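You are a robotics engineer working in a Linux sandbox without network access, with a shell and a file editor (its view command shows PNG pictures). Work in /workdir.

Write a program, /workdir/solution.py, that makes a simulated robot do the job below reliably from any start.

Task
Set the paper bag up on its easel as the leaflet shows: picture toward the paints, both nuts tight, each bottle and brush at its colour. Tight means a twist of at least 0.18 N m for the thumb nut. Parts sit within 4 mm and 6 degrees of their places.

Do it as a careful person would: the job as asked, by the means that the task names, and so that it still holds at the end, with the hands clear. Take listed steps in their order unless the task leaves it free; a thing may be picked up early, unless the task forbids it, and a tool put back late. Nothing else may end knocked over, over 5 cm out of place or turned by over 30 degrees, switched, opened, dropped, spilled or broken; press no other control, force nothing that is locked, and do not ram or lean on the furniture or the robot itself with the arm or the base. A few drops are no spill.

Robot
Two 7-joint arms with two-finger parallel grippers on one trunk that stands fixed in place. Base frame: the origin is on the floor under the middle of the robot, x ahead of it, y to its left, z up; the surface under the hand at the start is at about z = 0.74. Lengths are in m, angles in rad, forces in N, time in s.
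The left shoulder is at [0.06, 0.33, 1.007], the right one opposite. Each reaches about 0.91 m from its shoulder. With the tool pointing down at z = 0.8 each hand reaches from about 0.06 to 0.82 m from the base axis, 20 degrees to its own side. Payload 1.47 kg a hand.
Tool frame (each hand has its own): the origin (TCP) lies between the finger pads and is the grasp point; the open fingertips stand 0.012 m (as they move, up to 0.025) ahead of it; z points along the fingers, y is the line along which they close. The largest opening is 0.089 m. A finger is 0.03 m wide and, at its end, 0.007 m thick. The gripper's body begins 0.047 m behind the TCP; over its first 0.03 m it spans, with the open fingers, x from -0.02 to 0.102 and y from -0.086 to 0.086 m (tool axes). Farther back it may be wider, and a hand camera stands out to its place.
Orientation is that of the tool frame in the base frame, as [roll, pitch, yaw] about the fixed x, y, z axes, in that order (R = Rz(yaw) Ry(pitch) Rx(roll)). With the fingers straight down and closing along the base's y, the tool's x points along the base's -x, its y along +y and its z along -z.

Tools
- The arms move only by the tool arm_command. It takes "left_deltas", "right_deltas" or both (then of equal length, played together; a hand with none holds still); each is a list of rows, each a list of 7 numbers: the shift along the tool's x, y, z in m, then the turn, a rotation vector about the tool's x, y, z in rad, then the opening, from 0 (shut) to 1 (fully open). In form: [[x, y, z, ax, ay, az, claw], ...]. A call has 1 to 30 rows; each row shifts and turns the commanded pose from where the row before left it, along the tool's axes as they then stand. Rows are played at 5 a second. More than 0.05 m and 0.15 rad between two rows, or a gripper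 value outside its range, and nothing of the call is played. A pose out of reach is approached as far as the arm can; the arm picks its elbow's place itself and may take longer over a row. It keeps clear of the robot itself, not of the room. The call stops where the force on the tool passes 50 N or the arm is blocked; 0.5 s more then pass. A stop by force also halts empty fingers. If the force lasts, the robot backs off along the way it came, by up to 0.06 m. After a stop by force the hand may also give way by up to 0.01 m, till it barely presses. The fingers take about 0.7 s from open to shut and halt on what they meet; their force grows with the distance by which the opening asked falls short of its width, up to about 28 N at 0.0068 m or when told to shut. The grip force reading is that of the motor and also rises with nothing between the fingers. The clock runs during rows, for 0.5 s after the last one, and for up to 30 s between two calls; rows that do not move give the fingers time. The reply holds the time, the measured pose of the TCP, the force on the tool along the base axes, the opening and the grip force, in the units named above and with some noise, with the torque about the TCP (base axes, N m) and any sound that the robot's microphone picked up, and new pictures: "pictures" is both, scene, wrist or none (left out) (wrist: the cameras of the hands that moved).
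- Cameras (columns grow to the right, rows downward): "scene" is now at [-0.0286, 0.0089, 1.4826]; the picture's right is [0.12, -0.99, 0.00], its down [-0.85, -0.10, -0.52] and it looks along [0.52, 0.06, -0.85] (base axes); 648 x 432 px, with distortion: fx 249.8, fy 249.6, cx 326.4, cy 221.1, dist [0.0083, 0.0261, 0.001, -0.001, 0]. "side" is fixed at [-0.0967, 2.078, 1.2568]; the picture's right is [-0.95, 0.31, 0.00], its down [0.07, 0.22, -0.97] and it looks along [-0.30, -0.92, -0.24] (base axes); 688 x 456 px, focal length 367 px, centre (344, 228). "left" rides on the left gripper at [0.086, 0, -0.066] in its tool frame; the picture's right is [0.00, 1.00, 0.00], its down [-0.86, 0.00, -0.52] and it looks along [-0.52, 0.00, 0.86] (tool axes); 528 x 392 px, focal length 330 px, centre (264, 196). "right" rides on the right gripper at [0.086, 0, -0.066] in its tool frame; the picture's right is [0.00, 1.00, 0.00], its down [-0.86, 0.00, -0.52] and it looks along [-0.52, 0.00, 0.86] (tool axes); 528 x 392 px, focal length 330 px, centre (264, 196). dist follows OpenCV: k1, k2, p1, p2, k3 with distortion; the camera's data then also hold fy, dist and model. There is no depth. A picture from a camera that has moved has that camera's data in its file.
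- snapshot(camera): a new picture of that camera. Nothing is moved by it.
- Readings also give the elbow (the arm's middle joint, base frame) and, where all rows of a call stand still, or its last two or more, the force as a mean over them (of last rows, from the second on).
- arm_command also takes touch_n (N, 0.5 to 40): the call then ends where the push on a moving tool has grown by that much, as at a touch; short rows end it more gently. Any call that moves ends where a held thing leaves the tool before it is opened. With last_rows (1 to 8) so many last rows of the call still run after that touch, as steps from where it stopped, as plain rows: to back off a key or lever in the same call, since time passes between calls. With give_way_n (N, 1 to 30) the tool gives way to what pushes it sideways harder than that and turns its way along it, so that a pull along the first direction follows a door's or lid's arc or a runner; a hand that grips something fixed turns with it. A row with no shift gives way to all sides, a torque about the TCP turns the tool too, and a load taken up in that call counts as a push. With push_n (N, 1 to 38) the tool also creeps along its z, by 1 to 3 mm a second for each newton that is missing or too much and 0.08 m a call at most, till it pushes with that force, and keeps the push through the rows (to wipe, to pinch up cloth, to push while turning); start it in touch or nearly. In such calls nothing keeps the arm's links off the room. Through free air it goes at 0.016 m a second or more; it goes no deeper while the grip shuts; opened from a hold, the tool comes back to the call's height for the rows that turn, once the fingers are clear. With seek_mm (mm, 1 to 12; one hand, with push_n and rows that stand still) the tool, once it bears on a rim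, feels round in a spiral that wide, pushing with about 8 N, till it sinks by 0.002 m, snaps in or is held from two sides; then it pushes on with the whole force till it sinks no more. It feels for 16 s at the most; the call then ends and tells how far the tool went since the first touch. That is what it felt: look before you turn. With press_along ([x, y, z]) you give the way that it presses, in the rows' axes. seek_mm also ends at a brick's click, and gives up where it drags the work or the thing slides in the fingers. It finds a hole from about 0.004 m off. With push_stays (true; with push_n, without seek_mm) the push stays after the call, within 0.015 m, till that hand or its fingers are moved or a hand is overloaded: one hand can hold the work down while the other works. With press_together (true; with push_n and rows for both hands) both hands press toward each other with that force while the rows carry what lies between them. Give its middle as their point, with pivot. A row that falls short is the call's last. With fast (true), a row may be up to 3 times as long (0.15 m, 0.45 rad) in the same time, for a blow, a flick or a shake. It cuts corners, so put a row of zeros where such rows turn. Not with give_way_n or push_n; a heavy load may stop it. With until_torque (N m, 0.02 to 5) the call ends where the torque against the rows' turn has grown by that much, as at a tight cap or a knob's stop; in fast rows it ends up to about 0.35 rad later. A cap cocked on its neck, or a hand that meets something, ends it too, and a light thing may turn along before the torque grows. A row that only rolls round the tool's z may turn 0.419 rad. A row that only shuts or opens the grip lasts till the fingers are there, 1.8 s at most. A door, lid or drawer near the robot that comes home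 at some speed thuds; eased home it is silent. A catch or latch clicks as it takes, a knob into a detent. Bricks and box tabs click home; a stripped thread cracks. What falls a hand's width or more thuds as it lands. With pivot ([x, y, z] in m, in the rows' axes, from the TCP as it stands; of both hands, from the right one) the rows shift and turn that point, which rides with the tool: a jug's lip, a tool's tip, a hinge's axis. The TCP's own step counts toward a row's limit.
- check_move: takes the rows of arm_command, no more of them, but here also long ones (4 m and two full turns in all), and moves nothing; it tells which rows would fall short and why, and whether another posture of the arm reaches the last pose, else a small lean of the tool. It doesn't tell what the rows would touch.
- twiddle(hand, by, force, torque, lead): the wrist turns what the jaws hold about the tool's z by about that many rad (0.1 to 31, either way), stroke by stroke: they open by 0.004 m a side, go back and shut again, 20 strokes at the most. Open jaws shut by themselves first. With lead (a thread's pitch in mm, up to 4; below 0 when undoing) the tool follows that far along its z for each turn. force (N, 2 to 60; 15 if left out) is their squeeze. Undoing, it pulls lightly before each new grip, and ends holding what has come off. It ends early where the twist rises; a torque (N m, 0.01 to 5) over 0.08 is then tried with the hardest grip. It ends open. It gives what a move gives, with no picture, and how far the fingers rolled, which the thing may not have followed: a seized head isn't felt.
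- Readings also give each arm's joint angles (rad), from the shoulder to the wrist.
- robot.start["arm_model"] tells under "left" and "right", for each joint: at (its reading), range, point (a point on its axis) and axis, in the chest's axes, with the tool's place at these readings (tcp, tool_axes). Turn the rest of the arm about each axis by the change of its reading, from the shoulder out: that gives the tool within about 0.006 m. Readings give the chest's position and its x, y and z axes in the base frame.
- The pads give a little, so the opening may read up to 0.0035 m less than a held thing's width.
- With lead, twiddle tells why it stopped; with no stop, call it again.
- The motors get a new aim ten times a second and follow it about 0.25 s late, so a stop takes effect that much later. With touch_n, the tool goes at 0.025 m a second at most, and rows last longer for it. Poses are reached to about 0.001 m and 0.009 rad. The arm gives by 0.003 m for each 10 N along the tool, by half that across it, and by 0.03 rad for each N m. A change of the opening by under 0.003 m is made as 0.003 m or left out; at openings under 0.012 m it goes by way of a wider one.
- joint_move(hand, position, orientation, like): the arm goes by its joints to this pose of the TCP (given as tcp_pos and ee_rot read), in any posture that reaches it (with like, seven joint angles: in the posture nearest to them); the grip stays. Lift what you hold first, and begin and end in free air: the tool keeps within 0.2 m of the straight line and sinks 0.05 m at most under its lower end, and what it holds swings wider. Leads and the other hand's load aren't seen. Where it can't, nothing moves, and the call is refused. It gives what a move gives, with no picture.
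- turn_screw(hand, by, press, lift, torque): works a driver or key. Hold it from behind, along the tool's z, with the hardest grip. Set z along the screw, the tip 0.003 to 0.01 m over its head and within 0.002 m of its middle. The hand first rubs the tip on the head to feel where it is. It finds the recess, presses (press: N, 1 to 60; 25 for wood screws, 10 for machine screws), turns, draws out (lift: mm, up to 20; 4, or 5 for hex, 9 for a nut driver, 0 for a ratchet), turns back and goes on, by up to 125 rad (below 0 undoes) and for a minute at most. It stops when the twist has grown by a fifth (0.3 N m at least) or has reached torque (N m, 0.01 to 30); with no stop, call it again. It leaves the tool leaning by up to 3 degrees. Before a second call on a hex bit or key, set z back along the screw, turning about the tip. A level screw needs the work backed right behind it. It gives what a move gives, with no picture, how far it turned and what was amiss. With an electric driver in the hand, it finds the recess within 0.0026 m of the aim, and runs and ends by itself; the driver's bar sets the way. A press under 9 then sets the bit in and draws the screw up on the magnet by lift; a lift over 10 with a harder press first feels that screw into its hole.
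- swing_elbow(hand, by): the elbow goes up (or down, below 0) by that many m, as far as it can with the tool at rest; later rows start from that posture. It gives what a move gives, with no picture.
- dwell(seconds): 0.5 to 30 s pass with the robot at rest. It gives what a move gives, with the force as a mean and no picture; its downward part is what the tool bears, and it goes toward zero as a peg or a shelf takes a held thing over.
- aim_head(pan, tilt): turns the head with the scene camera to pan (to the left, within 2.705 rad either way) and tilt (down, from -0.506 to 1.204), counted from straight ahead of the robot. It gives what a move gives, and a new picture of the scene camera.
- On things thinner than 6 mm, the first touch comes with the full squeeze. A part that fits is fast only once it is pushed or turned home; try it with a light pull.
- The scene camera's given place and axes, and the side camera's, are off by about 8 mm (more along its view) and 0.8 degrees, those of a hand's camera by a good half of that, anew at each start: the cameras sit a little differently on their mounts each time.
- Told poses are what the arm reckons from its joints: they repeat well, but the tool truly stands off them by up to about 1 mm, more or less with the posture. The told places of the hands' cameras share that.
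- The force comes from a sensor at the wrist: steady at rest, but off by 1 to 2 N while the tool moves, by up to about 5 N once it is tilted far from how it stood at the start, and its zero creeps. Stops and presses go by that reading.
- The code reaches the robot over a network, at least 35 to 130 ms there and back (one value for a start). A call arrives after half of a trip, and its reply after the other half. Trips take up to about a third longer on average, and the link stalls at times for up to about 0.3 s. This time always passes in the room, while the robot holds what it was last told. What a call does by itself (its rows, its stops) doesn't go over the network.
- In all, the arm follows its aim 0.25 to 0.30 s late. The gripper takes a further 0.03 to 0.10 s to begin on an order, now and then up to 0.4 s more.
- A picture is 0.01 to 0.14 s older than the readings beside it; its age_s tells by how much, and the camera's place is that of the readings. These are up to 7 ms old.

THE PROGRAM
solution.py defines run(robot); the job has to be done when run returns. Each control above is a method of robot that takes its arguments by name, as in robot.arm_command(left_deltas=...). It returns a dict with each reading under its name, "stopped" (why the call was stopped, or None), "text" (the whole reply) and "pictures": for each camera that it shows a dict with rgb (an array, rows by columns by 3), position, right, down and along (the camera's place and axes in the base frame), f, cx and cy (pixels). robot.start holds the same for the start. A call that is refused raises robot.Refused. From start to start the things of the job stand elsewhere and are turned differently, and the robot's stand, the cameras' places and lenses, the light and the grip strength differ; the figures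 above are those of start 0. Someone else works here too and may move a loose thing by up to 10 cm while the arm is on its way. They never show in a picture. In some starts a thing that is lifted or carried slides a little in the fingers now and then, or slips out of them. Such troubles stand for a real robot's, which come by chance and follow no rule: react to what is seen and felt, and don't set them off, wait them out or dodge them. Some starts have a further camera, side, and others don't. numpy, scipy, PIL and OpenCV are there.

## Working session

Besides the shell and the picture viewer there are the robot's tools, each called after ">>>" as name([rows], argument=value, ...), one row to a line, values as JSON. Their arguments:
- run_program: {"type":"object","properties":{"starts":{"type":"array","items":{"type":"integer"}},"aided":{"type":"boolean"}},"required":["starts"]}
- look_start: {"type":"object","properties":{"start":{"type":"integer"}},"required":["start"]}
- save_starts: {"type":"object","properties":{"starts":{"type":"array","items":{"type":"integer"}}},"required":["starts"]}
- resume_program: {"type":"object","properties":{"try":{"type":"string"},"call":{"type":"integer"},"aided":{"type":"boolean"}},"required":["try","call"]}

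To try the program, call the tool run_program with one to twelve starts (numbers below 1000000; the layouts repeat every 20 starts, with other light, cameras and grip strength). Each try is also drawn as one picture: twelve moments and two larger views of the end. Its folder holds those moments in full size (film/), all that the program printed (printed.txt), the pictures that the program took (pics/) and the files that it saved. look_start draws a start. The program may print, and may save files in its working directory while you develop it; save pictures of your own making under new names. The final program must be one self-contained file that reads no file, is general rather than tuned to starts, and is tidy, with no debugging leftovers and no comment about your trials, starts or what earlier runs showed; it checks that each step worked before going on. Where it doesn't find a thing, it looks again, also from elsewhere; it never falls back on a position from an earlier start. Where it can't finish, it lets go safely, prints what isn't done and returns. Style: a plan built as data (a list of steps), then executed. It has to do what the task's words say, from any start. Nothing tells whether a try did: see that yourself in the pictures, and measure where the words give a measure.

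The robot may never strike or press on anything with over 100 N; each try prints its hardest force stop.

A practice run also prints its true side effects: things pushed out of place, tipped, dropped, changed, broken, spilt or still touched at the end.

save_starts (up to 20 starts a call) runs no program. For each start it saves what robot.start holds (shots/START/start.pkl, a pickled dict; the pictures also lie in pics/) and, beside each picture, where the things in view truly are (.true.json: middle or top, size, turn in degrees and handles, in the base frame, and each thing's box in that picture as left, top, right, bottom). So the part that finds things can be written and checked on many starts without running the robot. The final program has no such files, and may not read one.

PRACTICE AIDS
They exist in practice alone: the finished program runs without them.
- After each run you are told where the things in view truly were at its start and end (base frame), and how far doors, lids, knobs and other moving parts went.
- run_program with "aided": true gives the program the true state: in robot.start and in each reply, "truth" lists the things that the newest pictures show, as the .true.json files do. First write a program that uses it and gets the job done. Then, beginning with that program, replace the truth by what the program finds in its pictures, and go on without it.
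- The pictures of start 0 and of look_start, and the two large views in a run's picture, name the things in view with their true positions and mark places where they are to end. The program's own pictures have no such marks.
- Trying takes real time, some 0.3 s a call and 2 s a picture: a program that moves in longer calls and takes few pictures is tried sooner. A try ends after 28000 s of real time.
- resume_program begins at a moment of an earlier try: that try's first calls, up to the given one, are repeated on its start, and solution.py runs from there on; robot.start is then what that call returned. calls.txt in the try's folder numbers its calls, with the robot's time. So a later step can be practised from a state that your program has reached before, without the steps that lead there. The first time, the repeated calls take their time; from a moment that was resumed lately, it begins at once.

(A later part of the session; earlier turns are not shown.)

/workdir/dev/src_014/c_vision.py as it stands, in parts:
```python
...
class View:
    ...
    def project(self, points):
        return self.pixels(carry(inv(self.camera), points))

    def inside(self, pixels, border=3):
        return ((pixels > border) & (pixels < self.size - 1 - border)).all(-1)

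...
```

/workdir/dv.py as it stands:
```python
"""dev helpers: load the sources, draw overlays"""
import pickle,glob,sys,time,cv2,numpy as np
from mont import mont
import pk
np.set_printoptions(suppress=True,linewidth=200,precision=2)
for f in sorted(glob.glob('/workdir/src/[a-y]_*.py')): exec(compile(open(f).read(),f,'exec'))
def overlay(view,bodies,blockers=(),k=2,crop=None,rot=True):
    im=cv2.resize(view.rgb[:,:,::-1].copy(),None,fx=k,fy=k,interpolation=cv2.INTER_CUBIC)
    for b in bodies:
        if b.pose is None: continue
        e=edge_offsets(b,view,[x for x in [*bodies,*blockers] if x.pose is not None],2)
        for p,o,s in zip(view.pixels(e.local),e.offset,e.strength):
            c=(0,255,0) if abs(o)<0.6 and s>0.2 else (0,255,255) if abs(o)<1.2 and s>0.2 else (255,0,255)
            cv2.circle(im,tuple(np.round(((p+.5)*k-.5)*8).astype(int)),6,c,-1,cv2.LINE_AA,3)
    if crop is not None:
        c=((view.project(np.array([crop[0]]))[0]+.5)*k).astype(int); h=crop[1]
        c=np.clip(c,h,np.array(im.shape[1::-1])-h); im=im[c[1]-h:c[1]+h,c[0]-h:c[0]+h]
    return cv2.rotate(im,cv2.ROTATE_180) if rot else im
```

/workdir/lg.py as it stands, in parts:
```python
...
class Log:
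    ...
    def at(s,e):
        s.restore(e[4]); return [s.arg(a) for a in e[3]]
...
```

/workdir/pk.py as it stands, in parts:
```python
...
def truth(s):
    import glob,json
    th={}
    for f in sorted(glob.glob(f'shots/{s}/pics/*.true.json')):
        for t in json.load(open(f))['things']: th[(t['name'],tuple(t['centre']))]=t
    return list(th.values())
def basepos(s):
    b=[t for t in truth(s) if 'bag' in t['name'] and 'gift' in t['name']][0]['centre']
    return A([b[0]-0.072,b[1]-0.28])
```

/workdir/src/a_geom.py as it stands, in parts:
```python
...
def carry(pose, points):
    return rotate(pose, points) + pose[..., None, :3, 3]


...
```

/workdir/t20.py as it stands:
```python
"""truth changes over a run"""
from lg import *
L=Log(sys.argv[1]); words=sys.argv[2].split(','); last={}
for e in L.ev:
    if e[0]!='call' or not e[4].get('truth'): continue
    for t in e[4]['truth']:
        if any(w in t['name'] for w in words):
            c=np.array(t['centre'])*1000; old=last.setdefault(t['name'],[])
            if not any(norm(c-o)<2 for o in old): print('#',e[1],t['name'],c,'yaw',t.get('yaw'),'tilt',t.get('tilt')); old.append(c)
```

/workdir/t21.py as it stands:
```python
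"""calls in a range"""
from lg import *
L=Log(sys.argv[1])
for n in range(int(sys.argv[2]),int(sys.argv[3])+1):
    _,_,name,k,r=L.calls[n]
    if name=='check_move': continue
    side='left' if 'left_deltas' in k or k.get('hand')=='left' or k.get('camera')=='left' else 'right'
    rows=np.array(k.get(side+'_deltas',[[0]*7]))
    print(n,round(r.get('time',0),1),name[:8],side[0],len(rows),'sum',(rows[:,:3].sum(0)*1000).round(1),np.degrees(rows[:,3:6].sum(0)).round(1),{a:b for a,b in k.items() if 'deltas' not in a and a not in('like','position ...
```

```bash
cd /workdir; python t21.py 015_start100 238 253 | cut -c1-230; echo; python t21.py 015_start100 284 293 | cut -c1-230; python - <<'E'
from lg import *
for run,ns in (('015_start100',(250,260)),('015_start118',(240,242,255)),('015_start101',(232,))):
    L=Log(run)
    for n in ns:
        r=L.calls[n][4]; k=L.calls[n][3]; s='left' if 'left_deltas' in k else 'right'
        print(run,n,np.round(np.array(k[s+'_deltas'])[:,:3]*1000,1).tolist()[-3:],np.degrees(L.calls[n-1][4].get(s+'_joint angles',[0])).round(),np.degrees(r[s+'_joint angles']).round(),[l for l in r['text'].split('\n') if not l.startswith(('time','left_','right_','chest','head'))])
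E
```

```text
238 394.8 arm_comm l 1 sum [-0.  0.  0.] [0. 0. 0.] {} | [460.8 118.6 988.3] F [ 0.   0.1 -0.1] M [ 0.   -0.01  0.  ] o 27.5 g 28.2  
239 400.2 arm_comm l 24 sum [0.5 0.4 0.5] [  0.   0. 180.] {'until_torque': 0.16} | [461.3 118.9 987.7] F [ 0.2  0.4 -0.2] M [ 0.    0.03 -0.01] o 27.5 g 28.0  
240 403.4 arm_comm l 12 sum [-0.6 -0.3 -0.5] [   0.    0. -180.] {'fast': True} | [460.7 118.9 989.1] F [0.3 0.1 0.2] M [-0.01  0.03 -0.01] o 36.8 g 0.1  
241 404.2 arm_comm l 1 sum [-0.  0.  0.] [0. 0. 0.] {} | [460.8 118.9 989.1] F [0.2 0.  0.1] M [0.01 0.03 0.  ] o 36.8 g 0.0  
242 405.2 arm_comm l 1 sum [-0.  0.  0.] [0. 0. 0.] {} | [460.8 118.9 989.1] F [0.1 0.1 0. ] M [ 0.    0.01 -0.01] o 27.5 g 28.1  
243 410.5 arm_comm l 24 sum [0.5 0.4 0.5] [  0.   0. 180.] {'until_torque': 0.16} | [460.6 119.  988.6] F [ 0.3  0.2 -0.1] M [0.02 0.   0.  ] o 27.5 g 27.9  
244 413.7 arm_comm l 12 sum [-0.6 -0.3 -0.5] [   0.    0. -180.] {'fast': True} | [460.3 119.2 989.3] F [0.8 0.4 0.1] M [-0.04  0.09 -0.01] o 36.8 g 0.0  
245 414.5 arm_comm l 1 sum [-0.  0.  0.] [0. 0. 0.] {} | [460.1 119.  989.8] F [ 0.3 -0.1  0. ] M [ 0.02  0.03 -0.01] o 36.8 g 0.0  
246 415.8 arm_comm l 1 sum [-0.  0.  0.] [0. 0. 0.] {} | [460.  119.  989.8] F [0.4 0.1 0.3] M [0.   0.03 0.  ] o 27.5 g 28.1  
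247 421.2 arm_comm l 24 sum [0.5 0.4 0.5] [  0.   0. 180.] {'until_torque': 0.16} | [460.2 118.7 988.9] F [ 0.4  0.3 -0.2] M [ 0.03 -0.02  0.01] o 27.5 g 27.5  
248 424.6 arm_comm l 12 sum [-0.6 -0.3 -0.5] [   0.    0. -180.] {'fast': True} | [459.4 118.4 989.5] F [ 0.3  0.  -0.4] M [0.   0.03 0.  ] o 36.8 g 0.0  
249 425.3 arm_comm l 1 sum [-0.  0.  0.] [0. 0. 0.] {} | [459.5 118.3 989.6] F [ 0.3  0.1 -0.2] M [-0.01  0.03 -0.01] o 39.7 g 0.0  
250 426.9 arm_comm l 5 sum [ -0.   0. -40.] [0. 0. 0.] {} | [ 459.2  118.2 1030.5] F [ 0.   0.  -0.1] M [ 0.   -0.02 -0.01] o 39.7 g 0.0  
252 428.6 arm_comm l 3 sum [ 0.4 -0.  18. ] [0. 0. 0.] {} | [ 459.2  119.3 1011.9] F [ 0.  -0.1 -0.2] M [ 0.01 -0.02 -0.01] o 42.9 g 0.0  
253 0 snapshot l 1 sum [0 0 0] [0. 0. 0.] {} |  

284 503.1 arm_comm l 12 sum [-0.3  0.4 -0.5] [   0.    0. -180.] {'fast': True} | [460.9 118.1 990.9] F [-0.1  0.   0. ] M [ 0.   -0.03  0.  ] o 37.1 g 0.2  
285 503.9 arm_comm l 1 sum [0. 0. 0.] [0. 0. 0.] {} | [461.  118.3 990.8] F [-0.1 -0.1  0. ] M [ 0.01 -0.03  0.  ] o 37.1 g 0.0  
286 504.9 arm_comm l 1 sum [0. 0. 0.] [0. 0. 0.] {} | [461.  118.3 990.9] F [0.  0.  0.2] M [ 0.02 -0.02  0.  ] o 25.9 g 27.5  
287 506.4 arm_comm l 24 sum [ 0.3 -0.3  0.5] [  0.   0. 180.] {'until_torque': 0.16} | [461.1 118.7 990.9] F [ 0.3 -0.4  0. ] M [ 0.04  0.01 -0.15] o 25.9 g 28.0 stopped in row 5 (left hand): the torque grew by the amount asked; t
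288 508.0 arm_comm l 4 sum [1.1 1.8 3.6] [  0.1   0.  -25.8] {'fast': True} | [462.8 119.8 987. ] F [ 0.   0.1 -0.2] M [-0.01 -0.02  0.  ] o 37.1 g 0.0  
289 508.7 arm_comm l 1 sum [0. 0. 0.] [0. 0. 0.] {} | [462.9 119.8 987.3] F [ 0.1  0.  -0.2] M [ 0.   -0.01  0.  ] o 37.1 g 0.0  
290 509.7 arm_comm l 1 sum [0. 0. 0.] [0. 0. 0.] {} | [462.8 119.7 987.4] F [ 0.  -0.1 -0.2] M [ 0.01 -0.03 -0.01] o 28.2 g 27.8  
291 515.1 arm_comm l 30 sum [ 0.1 -0.1  0.1] [ 0.  0. 45.] {'until_torque': 0.28} | [462.9 119.7 987.3] F [ 0.1 -0.3 -0.1] M [ 0.03 -0.03 -0.01] o 25.9 g 28.0 stopped in row 21 (left hand): the torque grew by the amount asked; th 
292 516.5 arm_comm l 3 sum [-0.2  0.2  0.1] [-0.   0.   0.1] {'fast': True} | [462.9 119.7 987.3] F [0.2 0.  0.1] M [0.01 0.01 0.  ] o 37.1 g 0.1  
293 517.8 arm_comm l 1 sum [-0. -0.  0.] [ 0.  0. -0.] {} | [462.9 119.7 987.4] F [ 0.   0.  -0.1] M [ 0.   -0.01  0.  ] o 40.3 g 0.1  
015_start100 250 [[-0.0, 0.0, -8.0], [-0.0, 0.0, -8.0], [-0.0, 0.0, -8.0]] [ 11.  -4.  16. 118.   1.  66. 132.] [ 11.  -6.  16. 112.   1.  73. 132.] ["left joints allow a turn about the tool's z of: [5.236, -0.698]"]
015_start100 260 [[0.0, 0.0, -8.0], [0.0, 0.0, -8.0], [0.0, 0.0, -8.0]] [ 11.  -4.  17. 118.   1.  66. 132.] [ 10.  -5.  17. 112.   2.  73. 131.] ["left joints allow a turn about the tool's z of: [5.236, -0.698]"]
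015_start118 240 [[-0.0, -0.0, -10.0], [0.0, -0.0, -10.0], [-0.0, -0.0, -10.0]] [  8.  19.   9.  88.  -3.  72. -57.] [  9.  19.   9.  82.  -3.  79. -57.] ["left joints allow a turn about the tool's z of: [2.094, -4.189]"]
015_start118 242 [[0.0, -0.0, 0.8], [-0.0, 0.0, 0.0], [0.0, 0.0, 0.0]] [0.] [ 28.  19. -14.  85.   5.  76. 118.] ["left joints allow a turn about the tool's z of: [5.236, -1.047]"]
015_start118 255 [[-0.0, 0.0, -8.0], [-0.0, 0.0, -8.0], [-0.0, 0.0, -8.0]] [  8.  20.  10.  88.  -4.  72. -56.] [  8.  19.  10.  82.  -4.  79. -56.] ["left joints allow a turn about the tool's z of: [2.094, -4.189]"]
015_start101 232 [[0.0, 0.0, -10.0], [0.0, 0.0, -10.0], [0.0, 0.0, -10.0]] [   7.   37.   34.   68.  -20.   81. -111.] [   9.   37.   34.   60.  -20.   88. -112.] ["right joints allow a turn about the tool's z of: [5.236, -1.222]"]
```

```bash
cd /workdir; for s in 107 112 118; do f=$(find runs/015_start$s -name dbg.txt); grep -E "search|find |nut" $f | grep -v "gauge\|steer\|measure_held\|  tighten\|  install\|!! tighten" | grep nut | cut -c1-200; echo; done; python t20.py 015_start107 nut | head -20;  python t20.py 015_start118 nut | head -20
```

```text
[  78.5 #54]   search -> left nut  [-104.5 -319.1   -0.     0.     0.    -0. ] err [0.8 0.2 0. ] true tilt 0 yaw 127.0 cpu 3.9
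[  78.5 #54]   search -> right nut  [ 65.9 495.2  -0.6 -24.4  32.8  70.5] err [185.2 693.7  -2.1] true tilt 0 yaw 152.0 cpu 3.2
[ 301.9 #179]    pick left nut right tilt 20 cam [0.5 0.8 0.3] slack 233 roll -100 bend 32 at [0. 0. 7.]
[ 313.5 #185]     resight -> True left nut [48] [-104.8 -319.2   -0.     0.     0.     0. ] err [0.5 0.1 0.1] true tilt 0 yaw 127.0 cpu 0.4
[ 322.0 #190]    lower_into left nut right tilt 20 cam [0.8 0.5 0.3] slack 40 roll -2 bend 57 final True at [ 34.94  73.68 217.     0.01   0.01 -30.  ]
[ 325.2 #192]     !! lower_into the left nut slipped out of the fingers
[ 325.2 #192]    !! install the left nut slipped out of the fingers
[ 325.2 #192]    find left nut
[ 334.0 #198]     search -> left nut [49, 50] [-117.6 -193.9   -0.1    0.     0.     0. ] err [0.8 0.4 0. ] true tilt 0 yaw 152.0 cpu 1.0
[ 334.0 #198]    pick left nut right tilt 20 cam [0.  0.9 0.3] slack 218 roll -113 bend 40 at [0. 0. 7.]
[ 339.8 #201]     resight -> True left nut [51] [-118.  -194.4   -0.     0.     0.     0.1] err [0.5 0.2 0.1] true tilt 0 yaw 152.0 cpu 0.4
[ 348.4 #206]    lower_into left nut right tilt 20 cam [0.8 0.5 0.3] slack 40 roll -2 bend 57 final True at [ 34.94  73.68 217.     0.     0.01 -60.  ]
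[ 375.1 #225]    confirm -> True left nut cpu 1.3
[ 481.6 #285]    !! install the right nut cannot be gripped where it is
[ 481.6 #285]    find right nut
[ 494.9 #291]     search -> right nut [61, 62] [102.2 544.9   5.8 -40.7  42.   81.4] err [  67.8  476.4 -211. ] true tilt 0 yaw -175.0 cpu 0.9
[ 494.9 #291]    !! install the right nut cannot be gripped where it is
[ 494.9 #291]    find right nut
[ 508.6 #298]     search -> right nut [63, 64] not found cpu 0.1
[ 516.3 #304]     search -> right nut [65, 66] [ 200.7  541.8    4.2 -100.8   20.2  125.6] err [ 159.8  470.2 -215.2] true tilt 0 yaw -175.0 cpu 1.5
[ 516.3 #304]    !! install the right nut cannot be gripped where it is

[  69.9 #57]   search -> left nut  [-181.5 -162.    -0.     0.     0.    -0.3] err [-1.5  0.2 -0. ] true tilt 0 yaw 68.0 cpu 3.9
[  69.9 #57]   search -> right nut  [-181.6 -162.1   -0.     0.     0.    -0.3] err [-1.6  0.1 -0. ] true tilt 0 yaw 68.0 cpu 4.0
[ 291.0 #188]    !! install the left nut cannot be gripped where it is
[ 291.0 #188]    find left nut
[ 313.9 #197]     search -> left nut [48, 49] [-178.9 -349.8    0.1    0.     0.    -0.2] err [-0.2  0.2 -0. ] true tilt 0 yaw 106.0 cpu 0.6
[ 313.9 #197]    pick left nut right tilt 10 cam [ 0.9 -0.5 -0.2] slack 442 roll 25 bend 35 at [-0.  0.  4.]
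[ 321.7 #204]     resight -> True left nut [50] [-179.1 -349.5    0.1    0.     0.    -0.2] err [-0.4  0.4 -0. ] true tilt 0 yaw 106.0 cpu 0.4
[ 330.2 #209]    lower_into left nut right tilt 10 cam [ 0.  -1.  -0.2] slack 74 roll 129 bend 68 final True at [ 34.83  73.62 217.     0.     0.01 -60.  ]
[ 331.6 #211]     !! lower_into the left nut slipped out of the fingers
[ 331.6 #211]    !! install the left nut slipped out of the fingers
[ 331.6 #211]    find left nut
[ 343.8 #217]     search -> left nut [51, 52] [-150.  -349.6    0.1    0.     0.    -0.2] err [-0.3  0.5 -0. ] true tilt 0 yaw 136.0 cpu 1.7
[ 343.8 #217]    pick left nut right tilt 10 cam [ 0.9 -0.5 -0.2] slack 413 roll 25 bend 35 at [-0.  0.  4.]
[ 348.7 #220]     resight -> True left nut [53] [-150.1 -349.8    0.1    0.     0.    -0.2] err [-0.4  0.3 -0. ] true tilt 0 yaw 136.0 cpu 0.4
[ 357.0 #225]    lower_into left nut right tilt 10 cam [ 0.  -1.  -0.2] slack 74 roll 129 bend 68 final True at [ 34.83  73.62 217.     0.     0.01 -60.  ]
[ 390.1 #248]    confirm -> True left nut cpu 1.2
[ 472.9 #282]    pick right nut left tilt 0 cam [0.5 0.9 0. ] slack 219 roll 122 bend 36 at [0. 0. 2.]
[ 478.1 #285]     resight -> True right nut [62] [-180.6 -163.7    0.1    0.     0.    -0.1] err [-0.7 -0.5 -0. ] true tilt 0 yaw 68.0 cpu 0.4
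[ 486.5 #290]    lower_into right nut left tilt 0 cam [-0.  1.  0.] slack 98 roll 128 bend 73 final True at [ 34.22 -71.94 217.     0.01   0.    30.  ]
[ 527.5 #321]    confirm -> True right nut cpu 1.2
[ 688.3 #393]   confirm -> True right nut cpu 0.7

[  66.4 #51]   search -> left nut  [-177.9 -293.7   -0.     0.     0.    -0.1] err [ 0.6  0.6 -0. ] true tilt 0 yaw 72.0 cpu 4.0
[  66.4 #51]   search -> right nut  [ -89.8 -380.1   -0.     0.     0.    -0.1] err [ 0.7  0.3 -0. ] true tilt 0 yaw 6.0 cpu 3.4
[ 290.3 #179]    pick left nut left tilt 0 cam [0.5 0.9 0. ] slack 97 roll 117 bend 50 at [0. 0. 4.]
[ 301.4 #184]     resight -> True left nut [48] [-178.1 -293.9    0.    -0.     0.    -0.1] err [0.2 0.3 0. ] true tilt 0 yaw 72.0 cpu 0.4
[ 309.9 #189]    lower_into left nut left tilt 0 cam [-0.  1.  0.] slack 97 roll 106 bend 74 final True at [ 34.92  73.78 217.     0.     0.01  30.  ]
[ 335.4 #209]    confirm -> True left nut cpu 1.3
[ 444.3 #255]    pick right nut right tilt 10 cam [-0.5  0.9  0.2] slack 271 roll -129 bend 38 at [-0.  0.  4.]
[ 452.8 #261]     resight -> True right nut [58] [ -89.6 -379.4   -0.    -0.     0.    -0. ] err [ 0.6  0.4 -0. ] true tilt 0 yaw 6.0 cpu 0.4
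[ 461.6 #266]    lower_into right nut right tilt 10 cam [0.5 0.9 0.2] slack 67 roll -31 bend 67 final True at [ 34.19 -73.37 217.    -0.01   0.01 -60.  ]
[ 497.3 #293]    confirm -> False right nut cpu 2.2
[ 497.3 #293]    find right nut
[ 510.4 #302]     search -> right nut [68, 69] not found cpu 0.1
[ 516.1 #308]     search -> right nut [70, 71] [  84.3   17.1   -0.9   10.3    7.1 -110.3] err [ 1.1  1.1 -0.9] true tilt 0 yaw 23.0 cpu 0.6
[ 516.1 #308]    !! install the right nut cannot be gripped where it is
[ 516.1 #308]    find right nut
[ 528.3 #314]     search -> right nut [72, 73] not found cpu 0.2
[ 534.0 #320]     search -> right nut [74, 75] [ 82.6   3.2  27.4 -14.9   7.4 126.8] err [ -1.2 -10.3  27.3] true tilt 0 yaw 23.0 cpu 1.0
[ 534.0 #320]    !! install the right nut cannot be gripped where it is
[ 534.0 #320]    find right nut
[ 545.3 #326]     search -> right nut [76, 77] not found cpu 0.2
[ 551.1 #332]     search -> right nut [78, 79] [  84.3   17.6    0.4   13.     9.2 -108.9] err [1.  1.2 0.3] true tilt 0 yaw 23.0 cpu 0.9
[ 551.1 #332]    !! install the right nut cannot be gripped where it is

# 1 thumb nut [ 560. -248.  756.] yaw 152.0 tilt 0
# 1 thumb nut [ 573. -373.  756.] yaw 127.0 tilt 0
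# 190 thumb nut [ 572. -373.  806.] yaw 127.0 tilt 0
# 192 thumb nut [ 458. -446.  752.] yaw -176.0 tilt 29
# 193 thumb nut [ 452. -458.  756.] yaw -161.0 tilt 57
# 194 thumb nut [ 365. -305.    7.] yaw -70.0 tilt 0
# 206 thumb nut [ 561. -248.  806.] yaw 159.0 tilt 1
# 208 thumb nut [ 714.   20. 1011.] yaw 99.0 tilt 1
# 214 thumb nut [714.  20. 991.] yaw 99.0 tilt 1
# 215 thumb nut [713.  19. 983.] yaw 99.0 tilt 1
# 218 thumb nut [714.  20. 980.] yaw 99.0 tilt 1
# 219 thumb nut [713.  20. 973.] yaw 99.0 tilt 0
# 221 thumb nut [713.  20. 975.] yaw 99.0 tilt 0
# 244 thumb nut [712.  22. 972.] yaw -173.0 tilt 1
# 257 thumb nut [713.  20. 971.] yaw -83.0 tilt 0
# 274 thumb nut [715.  21. 971.] yaw 6.0 tilt 1
# 278 thumb nut [716.  23. 971.] yaw -85.0 tilt 1
# 1 thumb nut [ 400. -198.  756.] yaw 72.0 tilt 0
# 1 thumb nut [ 488. -284.  756.] yaw 6.0 tilt 0
# 189 thumb nut [ 400. -198.  806.] yaw 73.0 tilt 0
# 191 thumb nut [ 614.  171. 1011.] yaw 103.0 tilt 0
# 198 thumb nut [614. 170. 992.] yaw 103.0 tilt 0
# 199 thumb nut [614. 170. 983.] yaw 103.0 tilt 0
# 202 thumb nut [613. 169. 980.] yaw 103.0 tilt 0
# 203 thumb nut [613. 169. 973.] yaw 103.0 tilt 0
# 226 thumb nut [612. 171. 972.] yaw -76.0 tilt 0
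# 229 thumb nut [612. 169. 971.] yaw -76.0 tilt 0
# 234 thumb nut [610. 173. 971.] yaw -75.0 tilt 1
# 238 thumb nut [609. 175. 971.] yaw 105.0 tilt 2
# 250 thumb nut [613. 169. 969.] yaw -73.0 tilt 0
# 253 thumb nut [610. 173. 969.] yaw 107.0 tilt 1
# 266 thumb nut [ 488. -284.  806.] yaw 7.0 tilt 0
# 268 thumb nut [ 613.   21. 1012.] yaw -53.0 tilt 0
# 274 thumb nut [613.  23. 992.] yaw -53.0 tilt 0
# 275 thumb nut [613.  23. 983.] yaw -53.0 tilt 0
# 278 thumb nut [614.  25. 986.] yaw -53.0 tilt 5
# 279 thumb nut [615.  26. 984.] yaw -53.0 tilt 5
```

```bash
cd /workdir; f=$(find runs/015_start118 -name dbg.txt); grep -A44 "lower_into right nut" $f | cut -c1-200 | head -48; python t21.py 015_start118 275 288 | cut -c1-200
```

```text
[ 461.6 #266]    lower_into right nut right tilt 10 cam [0.5 0.9 0.2] slack 67 roll -31 bend 67 final True at [ 34.19 -73.37 217.    -0.01   0.01 -60.  ]
[ 472.4 #271]     watch -> left tilt 36 cam [-0.8 -0.  -0.6] slack 264 roll -129 bend 43 cpu 0.1
[ 472.4 #273]      gauge -> True right nut [60, 61] [ 34.3 -75.2 255.9  -0.   -0.1 -60.1] err [-0.7  0.1 -0.1] true tilt 0 yaw -53.0 share 0.56 cpu 1.2
[ 472.4 #273]     measure_held -> moved 0.85 cpu 1.2
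[ 475.4 #274]     steer -> False to [ 0.  0. 19.] at [ 0.09  0.26 18.48] F [ 0.2  0.4 -0.9] cpu 0.0
[ 476.6 #275]     steer -> False to [ 0.  0. 10.] at [ 0.48 -0.24  9.68] F [-0.1  0.1 -0.8] cpu 0.0
[ 476.6 #277]      gauge -> True right nut [62, 63] [ 33.2 -76.9 223.7  -4.7  -0.2 -60.1] err [-1.4 -3.  -3.2] true tilt 0 yaw -53.0 share 0.64 cpu 1.0
[ 476.6 #277]     measure_held -> moved 4.66 cpu 1.1
[ 479.1 #278]     steer -> False to [-0.  0. 10.] at [-0.43  0.05 10.09] F [-0.3  0.5 -1.1] cpu 0.0
[ 480.1 #279]     steer -> False to [-0.   0.   7.5] at [0.27 0.15 7.79] F [-0.3  0.5 -0.8] cpu 0.0
[ 482.4 #280]     sink -> True [ 0.57 -0.06  2.09] [0.1 1.  0.6]
[ 484.3 #282]        TEXT heard: thud
[ 486.1 #285]     gauge -> True right nut [64, 65] [ 35.  -75.4 182.3   1.    1.2 -57.7] err [   0.5 -147.9  -30.7] true tilt 0 yaw 108.0 share 0.55 cpu 1.0
[ 497.3 #293]     gauge -> False right nut [66, 67] [ 34.1 -69.1 230.   -0.7   3.1 -59.8] err [  -0.3 -141.    17. ] true tilt 0 yaw 108.0 share 0.50 cpu 1.0
[ 497.3 #293]    confirm -> False right nut cpu 2.2
[ 497.3 #293]    find right nut
[ 510.4 #302]     search -> right nut [68, 69] not found cpu 0.1
[ 516.1 #308]     search -> right nut [70, 71] [  84.3   17.1   -0.9   10.3    7.1 -110.3] err [ 1.1  1.1 -0.9] true tilt 0 yaw 23.0 cpu 0.6
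[ 516.1 #308]    !! install the right nut cannot be gripped where it is
[ 516.1 #308]   !! tighten the right nut cannot be gripped where it is
[ 516.1 #308]  tighten right nut
[ 516.1 #308]   install right nut
[ 516.1 #308]    find right nut
[ 528.3 #314]     search -> right nut [72, 73] not found cpu 0.2
[ 534.0 #320]     search -> right nut [74, 75] [ 82.6   3.2  27.4 -14.9   7.4 126.8] err [ -1.2 -10.3  27.3] true tilt 0 yaw 23.0 cpu 1.0
[ 534.0 #320]    !! install the right nut cannot be gripped where it is
[ 534.0 #320]   !! tighten the right nut cannot be gripped where it is
[ 534.0 #320]  tighten right nut
[ 534.0 #320]   install right nut
[ 534.0 #320]    find right nut
[ 545.3 #326]     search -> right nut [76, 77] not found cpu 0.2
[ 551.1 #332]     search -> right nut [78, 79] [  84.3   17.6    0.4   13.     9.2 -108.9] err [1.  1.2 0.3] true tilt 0 yaw 23.0 cpu 0.9
[ 551.1 #332]    !! install the right nut cannot be gripped where it is
[ 551.1 #332]   !! tighten the right nut cannot be gripped where it is
[ 551.1 #332]  install red bottle
[ 551.1 #332]   pick red bottle right tilt 10 cam [ 0.  -1.  -0.2] slack 168 roll 69 bend 43 at [10. -0. 58.]
[ 570.1 #338]     gauge -> True red bottle [80] [  25.6 -425.3    6.5   69.    69.5  -68.9] err [ 0.6  0.9 -0.5] true tilt 90 yaw 0.0 share 0.82 cpu 0.6
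[ 570.1 #338]    resight -> True red bottle [80] [  25.6 -425.3    6.5   69.    69.5  -68.9] err [ 0.6  0.9 -0.5] true tilt 90 yaw 0.0 cpu 0.6
[ 579.0 #343]   pick -> opening 30.4 cpu 0.7
[ 579.0 #343]   lower_into red bottle right tilt 80 cam [0.2 0.  1. ] slack 108 roll 141 bend 66 final True at [-35. 100.  10.  -0.   0.  -0.]
[ 594.5 #352]    watch -> left tilt 36 cam [ 0.5  0.8 -0.3] slack 289 roll 14 bend 45 cpu 0.1
[ 594.5 #354]     gauge -> True red bottle [82, 83] [-32.1  99.9  63.7  -0.1  -0.2  -0.2] err [-0.9  0.7 -0.4] true tilt 0 yaw 101.0 share 0.83 cpu 1.5
[ 594.5 #354]    measure_held -> moved 1.51 cpu 1.6
[ 597.9 #355]    steer -> False to [ 0.  0. 34.] at [-0.51  0.76 34.35] F [-0.1 -0.1 -0.9] cpu 0.0
[ 599.4 #356]    steer -> False to [ 0.  0. 25.] at [-0.41  0.51 25.45] F [-0.3 -0.2 -0.6] cpu 0.0
275 476.6 arm_comm r 3 sum [-1.6  0.   8.6] [-0. -0.  0.] {'touch_n': 3} | [ 611.1   19.9 1004.1] F [-0.1  0.1 -0.8] M [-0.01  0.01  0.  ] o 26.0 g 24.4  
276 0 snapshot l 1 sum [0 0 0] [0. 0. 0.] {} |  
277 0 snapshot r 1 sum [0 0 0] [0. 0. 0.] {} |  
278 479.1 arm_comm r 3 sum [ 1.7 -0.  -2.8] [ 0.2  4.6 -0.1] {'touch_n': 3} | [ 611.    21.1 1007.4] F [-0.3  0.5 -1.1] M [-0.06 -0.03 -0.02] o 26.0 g 23.9  
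279 480.1 arm_comm r 2 sum [-0.5  0.2  2.5] [0. 0. 0.] {'touch_n': 3} | [ 611.7   21.2 1005.1] F [-0.3  0.5 -0.8] M [-0.08 -0.03 -0.02] o 26.0 g 23.9  
280 482.4 arm_comm r 6 sum [-1.7  0.   6.6] [0. 0. 0.] {'touch_n': 3} | [612.   21.  999.4] F [0.1 1.  0.6] M [-0.14  0.02  0.  ] o 26.0 g 23.8 stopped in row 6 (right hand): the force on the tool cha
281 483.3 arm_comm r 1 sum [ 0.2 -0.  -0.8] [0. 0. 0.] {} | [612.   21.  999.9] F [ 0.1  0.9 -0.7] M [-0.12  0.03  0.  ] o 26.0 g 23.8  
282 484.3 arm_comm r 1 sum [0. 0. 0.] [0. 0. 0.] {} | [ 611.9   20.7 1000.1] F [ 0.   0.7 -0.2] M [-0.1   0.02  0.  ] o 35.3 g 0.1  ['heard: thud']
283 486.1 arm_comm r 6 sum [ 13.8  -0.1 -53.2] [0. 0. 0.] {} | [ 612.2   21.3 1055. ] F [ 0.2  0.6 -0.4] M [-0.08  0.04  0.  ] o 35.3 g 0.1  
284 0 snapshot l 1 sum [0 0 0] [0. 0. 0.] {} |  
285 0 snapshot r 1 sum [0 0 0] [0. 0. 0.] {} |  
287 491.0 arm_comm l 15 sum [-160.4  400.  -100. ] [-22.9  23.  -89.9] {} | [ 296.4  540.5 1121.5] F [ 0.3 -0.1  0.4] M [ 0.01  0.04 -0.01] o 88.7 g 0.0  
```

```bash
cd /workdir; cat > t22.py <<'E'
from lg import *
L=Log('015_start118'); ims=[]
for e in L.vis:
    if e[2]=='gauge' and e[1] in(273,277):
        a=L.at(e); part,views=a[:2]
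        for v in views:
            c=part.middle
            ims.append(overlay(v,[],k=5,crop=(c,200)))
            ims.append(overlay(v,[part]+[p for p in L.job.parts.values() if p.seated],k=5,crop=(c,200)))
cv2.imwrite('v/a.png',np.vstack([np.hstack(ims[:4]),np.hstack(ims[4:])]))
E
python t22.py
```

```text
(no output)
```

View /workdir/v/a.png

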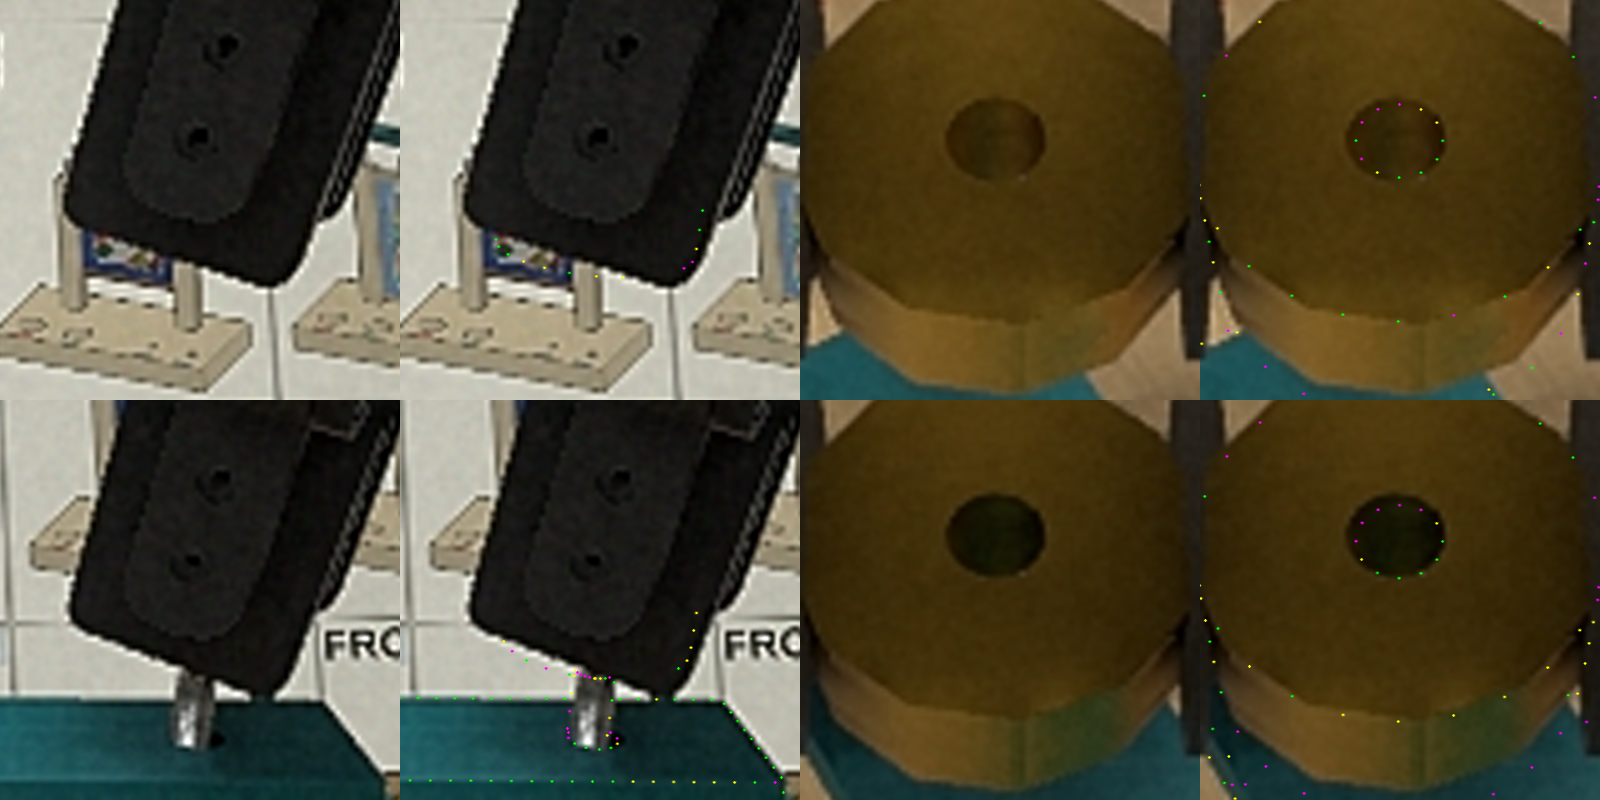

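```bash
cd /workdir; python - <<'E'
from lg import *
seen={}
for n in range(20):
    b=pk.basepos(n)*1000
    for t in pk.truth(n):
        c=np.array(t['centre'])*1000
        if 'leaflet' in t['name']:
            s=np.array(t['size'])*1000; print(n,(c[:2]-b).round(),t['yaw'],s,end=' | ')
        seen.setdefault(t['name'],t.get('size'))
print(); print(seen)
L=Log('015_start116'); ims=[]
for e in L.vis:
    if e[2]=='gauge' and e[3][0][1]=='bag':
        a=L.at(e); part,views=a[:2]
        for v in views:
            c=carry(part.pose,(0,0,190))[0]
            if v.inside(v.project(c[None]),30)[0] and len(ims)<4: ims.append(overlay(v,[],k=3,crop=(c,200)))
e=[e for e in L.vis if e[2]=='gauge'][-1]; a=L.at(e)
for v in a[1]: ims.append(overlay(v,[],k=4,crop=(carry(L.job.parts['bag'].pose,(0,0,190))[0],200)))
cv2.imwrite('v/a.png',np.hstack(ims[-4:]))
E
```

```text
11 [ 263. -127.] -89.0 [420. 193. 265.] | 12 [346. -93.] -102.0 [420. 193. 265.] | 14 [ 293. -111.] -84.0 [420. 193. 265.] | 16 [ 259. -147.] -90.0 [420. 193. 265.] | 
{'grooved upright': [0.024, 0.024, 0.212], 'half painted gift bag': [0.133, 0.005, 0.214], 'slotted bar': [0.196, 0.028, 0.01], 'barn red craft bottle': [0.032, 0.032, 0.1], 'pine craft bottle': [0.032, 0.032, 0.1], 'black mop brush': [0.012, 0.012, 0.15], 'blue mop brush': [0.012, 0.012, 0.15], 'thumb nut': [0.028, 0.028, 0.014], 'easel base': [0.27, 0.14, 0.03], 'easel work board': [0.82, 0.33, 0.031], 'painted t-shirt': None, 'bag easel leaflet': [0.42, 0.193, 0.265]}
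```

View /workdir/v/a.png

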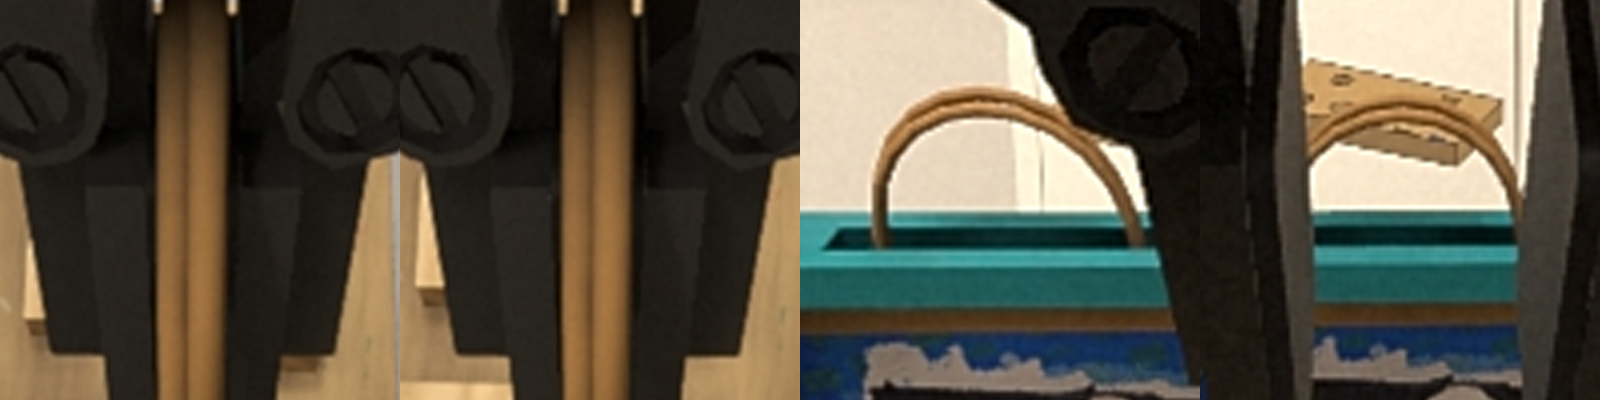

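```bash
cd /workdir; cat > t23.py <<'E'
"""things that moved with no hand near"""
from lg import *
for run in sys.argv[1:]:
    L=Log(run); last={}; tcp={}; near={}
    for e in L.ev:
        if e[0]!='call': continue
        r=e[4]
        for s in('left','right'):
            if s+'_tcp_pos' in r: tcp[s]=np.array(r[s+'_tcp_pos'])*1000
        for k,v in last.items():
            for o in v: o[1]=min(o[1],*[norm(o[0]-p) for p in tcp.values()])
        for t in r.get('truth') or []:
            c=np.array(t['centre'])*1000; old=last.setdefault(t['name'],[])
            if not any(norm(c-o[0])<3 for o in old):
                d=min(norm(c-p) for p in tcp.values())
                if len(old)>=(2 if 'nut' in t['name'] or 'upright' in t['name'] else 1) and d>130: print(run,'#',e[1],t['name'],c,'yaw',t.get('yaw'),'tilt',t.get('tilt'),'prev',old[-1][0],'hand',round(d))
                old.append([c,d])
E
python t23.py $(ls runs | grep "015_\|012_") | cut -c1-200; for r in $(ls runs | grep 015_); do grep -h "measure_held -> moved" $(find runs/$r -name dbg.txt) | awk -v r=$r '{for(i=1;i<=NF;i++) if($i=="moved" && $(i+1)>2.2) print r,$0}'; done | cut -c1-100
```

```text
015_start103 [ 125.5 #70]    measure_held -> moved 2.56 cpu 1.3
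015_start107 [ 284.8 #166]    measure_held -> moved 3.40 cpu 1.4
015_start107 [ 580.9 #338]    measure_held -> moved 7.16 cpu 1.4
015_start112 [ 126.3 #78]    measure_held -> moved 3.82 cpu 1.3
015_start116 [ 212.8 #133]    measure_held -> moved 7.24 cpu 1.3
015_start117 [ 245.3 #154]    measure_held -> moved 7.01 cpu 1.4
015_start118 [ 476.6 #277]     measure_held -> moved 4.66 cpu 1.1Traceback (most recent call last):
  File "/workdir/t23.py", line 15, in <module>
    d=min(norm(c-p) for p in tcp.values())
ValueError: min() iterable argument is empty
```

```bash
cd /workdir; sed -i "s/last={}; tcp={}; near={}/last={}; tcp={s:np.array(L.start[s+'_tcp_pos'])*1000 for s in('left','right')}/" t23.py; python t23.py $(ls runs | grep "015_\|012_") | cut -c1-200; for p in "103 70" "107 166" "107 338" "112 78" "116 133" "117 154"; do set -- $p; grep -h -A6 " #$2\]  *gauge" $(find runs/015_start$1 -name dbg.txt) | grep gauge | cut -c1-170; echo; done
```

```text
012_start0 # 88 grooved upright [ 458. -132.  782.] yaw 73.0 tilt 104 prev [461. -24. 890.] hand 209
012_start18 # 84 grooved upright [614. -76. 783.] yaw 90.0 tilt 103 prev [612.  27. 889.] hand 207
012_start18 # 255 blue mop brush [ 545. -314.  755.] yaw -136.0 tilt 90 prev [603. -27. 815.] hand 381
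012_start7 # 148 grooved upright [713.  24. 865.] yaw -90.0 tilt 3 prev [713.  20. 865.] hand 231
012_start7 # 148 grooved upright [ 713. -131.  865.] yaw -90.0 tilt 3 prev [713.  24. 865.] hand 200
012_start7 # 236 half painted gift bag [569. -66. 771.] yaw -85.0 tilt 75 prev [689. -63. 939.] hand 142
015_start101 # 135 grooved upright [611. -30. 865.] yaw -90.0 tilt 1 prev [614. -31. 865.] hand 153
015_start101 # 333 thumb nut [607. -29. 967.] yaw -80.0 tilt 2 prev [ 611. -175.  972.] hand 148
015_start101 # 344 grooved upright [608. -29. 865.] yaw -90.0 tilt 3 prev [ 611. -176.  865.] hand 191
015_start101 # 344 thumb nut [604. -28. 967.] yaw -80.0 tilt 3 prev [ 613. -177.  970.] hand 148
015_start103 # 95 grooved upright [450. 387. 859.] yaw -87.0 tilt 1 prev [563. -27. 867.] hand 133
015_start103 # 95 grooved upright [542.  -4. 865.] yaw -87.0 tilt 0 prev [450. 387. 859.] hand 452
015_start103 # 95 half painted gift bag [551. 350. 860.] yaw -87.0 tilt 3 prev [600. 326. 860.] hand 193
015_start103 # 95 slotted bar [605. 373. 754.] yaw 94.0 tilt 0 prev [648. 346. 754.] hand 300
015_start103 # 95 barn red craft bottle [ 448. -222.  799.] yaw -138.0 tilt 0 prev [ 457. -239.  799.] hand 422
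015_start103 # 95 pine craft bottle [ 449. -159.  799.] yaw -62.0 tilt 0 prev [ 462. -176.  799.] hand 462
015_start103 # 95 black mop brush [ 591. -244.  828.] yaw -86.0 tilt 0 prev [ 598. -269.  828.] hand 452
015_start103 # 95 blue mop brush [ 586. -164.  828.] yaw -86.0 tilt 0 prev [ 598. -189.  828.] hand 495
015_start103 # 95 thumb nut [ 327. -212.  752.] yaw -142.0 tilt 52 prev [ 378. -322.  756.] hand 449
015_start103 # 95 thumb nut [ 375. -310.  756.] yaw -1.0 tilt 0 prev [ 327. -212.  752.] hand 400
015_start103 # 95 easel work board [482.  66. 755.] yaw -87.0 tilt 0 prev [508.  46. 755.] hand 423
015_start103 # 95 easel base [502.  67. 764.] yaw -87.0 tilt 0 prev [528.  46. 764.] hand 420
015_start103 # 96 grooved upright [446. 391. 859.] yaw -87.0 tilt 1 prev [542.  -4. 865.] hand 131
015_start107 # 192 thumb nut [ 458. -446.  752.] yaw -176.0 tilt 29 prev [ 572. -373.  806.] hand 350
015_start107 # 193 thumb nut [ 452. -458.  756.] yaw -161.0 tilt 57 prev [ 458. -446.  752.] hand 353
015_start107 # 194 thumb nut [ 365. -305.    7.] yaw -70.0 tilt 0 prev [ 452. -458.  756.] hand 984
015_start107 # 317 barn red craft bottle [ 596. -436.  765.] yaw 161.0 tilt 90 prev [ 690. -374.  849.] hand 219
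015_start112 # 211 thumb nut [ 329. -305.  756.] yaw 136.0 tilt 0 prev [ 300. -304.  806.] hand 144
015_start112 # 385 thumb nut [508. 120. 970.] yaw 84.0 tilt 1 prev [513. -27. 968.] hand 148
015_start116 # 378 thumb nut [566.  69. 967.] yaw -125.0 tilt 1 prev [563. -78. 967.] hand 146
015_start116 # 386 thumb nut [561.  68. 967.] yaw -125.0 tilt 1 prev [566.  69. 967.] hand 148
015_start118 # 282 thumb nut [661. 110. 757.] yaw 23.0 tilt 10 prev [615.  25. 978.] hand 264
[ 125.5 #70]     gauge -> True right upright [18, 19] [ 34.7 -74.4  62.   -0.5  -0.1   0.3] err [-0.6  0.3 -0. ] true tilt 0 yaw -90.0 share 0.85 cpu 1.2
[ 130.0 #74]     gauge -> True right upright [20, 21] [ 34.9 -73.9  35.1   0.1  -0.    0.4] err [-0.3  0.7  0.1] true tilt 0 yaw -90.0 share 0.82 cpu 1.4

[ 284.8 #166]     gauge -> True bar [42, 43] [ 35.4   2.1 270.9   0.   -4.7 179.5] err [-0.1  0.1 -0. ] true tilt 3 yaw 90.0 share 0.83 cpu 1.4
[ 290.6 #170]     gauge -> True bar [44, 45] [ 34.9   0.1 226.5  -0.2  -0.3 179.9] err [0.3 0.4 0.6] true tilt 1 yaw 90.0 share 0.82 cpu 1.6

[ 580.9 #338]     gauge -> True red bottle [72, 73] [-30.2  97.2  59.2  -0.7  -2.1 -30.2] err [-0.5 -0.6 -0.9] true tilt 2 yaw -176.0 share 0.80 cpu 1.4
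[ 583.8 #342]     gauge -> True red bottle [74, 75] [-34.1 100.8  64.5   0.1  -0.3 -30.2] err [-0.  -0.  -0.6] true tilt 0 yaw -176.0 share 0.81 cpu 1.5
[ 588.5 #346]     gauge -> True red bottle [76, 77] [-35.   99.8  35.3   0.1  -0.3 -30.2] err [ 0.1  0.1 -0.7] true tilt 0 yaw -176.0 share 0.82 cpu 1.5

[ 126.3 #78]     gauge -> True right upright [20, 21] [ 34.8 -74.3  30.7  -0.5   0.2   0.2] err [-0.2  0.7 -1.3] true tilt 0 yaw -90.0 share 0.72 cpu 1.3

[ 212.8 #133]     gauge -> True bag [34, 35] [ 36.1  -2.7 232.1  -0.9  -0.1   0. ] err [-0.2  0.8  0.1] true tilt 1 yaw -90.0 share 0.91 cpu 1.2
[ 215.5 #137]     gauge -> True bag [36, 37] [ 34.6  -0.2 239.4  -0.    0.    0.4] err [ 0.7 -0.2  0.4] true tilt 0 yaw -90.0 share 0.93 cpu 1.4
[ 220.5 #141]     gauge -> True bag [38, 39] [ 35.7  -1.1 205.2  -0.   -0.1   0.3] err [ 0.6 -0.   0.2] true tilt 0 yaw -90.0 share 0.94 cpu 1.4

[ 245.3 #154]     gauge -> True bag [38, 39] [34.9  1.  32.  -0.1  0.1  0.2] err [0.8 0.1 0.1] true tilt 0 yaw -90.0 share 0.85 cpu 1.3
[ 253.3 #161]    gauge -> True bag [40, 41] [38.4  0.4 25.8  0.2  0.4  0.4] err [ 4.8 -1.1 -4.1] true tilt 0 yaw -90.0 share 0.78 cpu 1.3
[ 271.1 #171]    gauge -> True bag [42, 43] [34.5  0.8 30.2 -0.1 -0.1 -0. ] err [-0.4  0.   0.3] true tilt 0 yaw -90.0 share 0.92 cpu 1.5
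```

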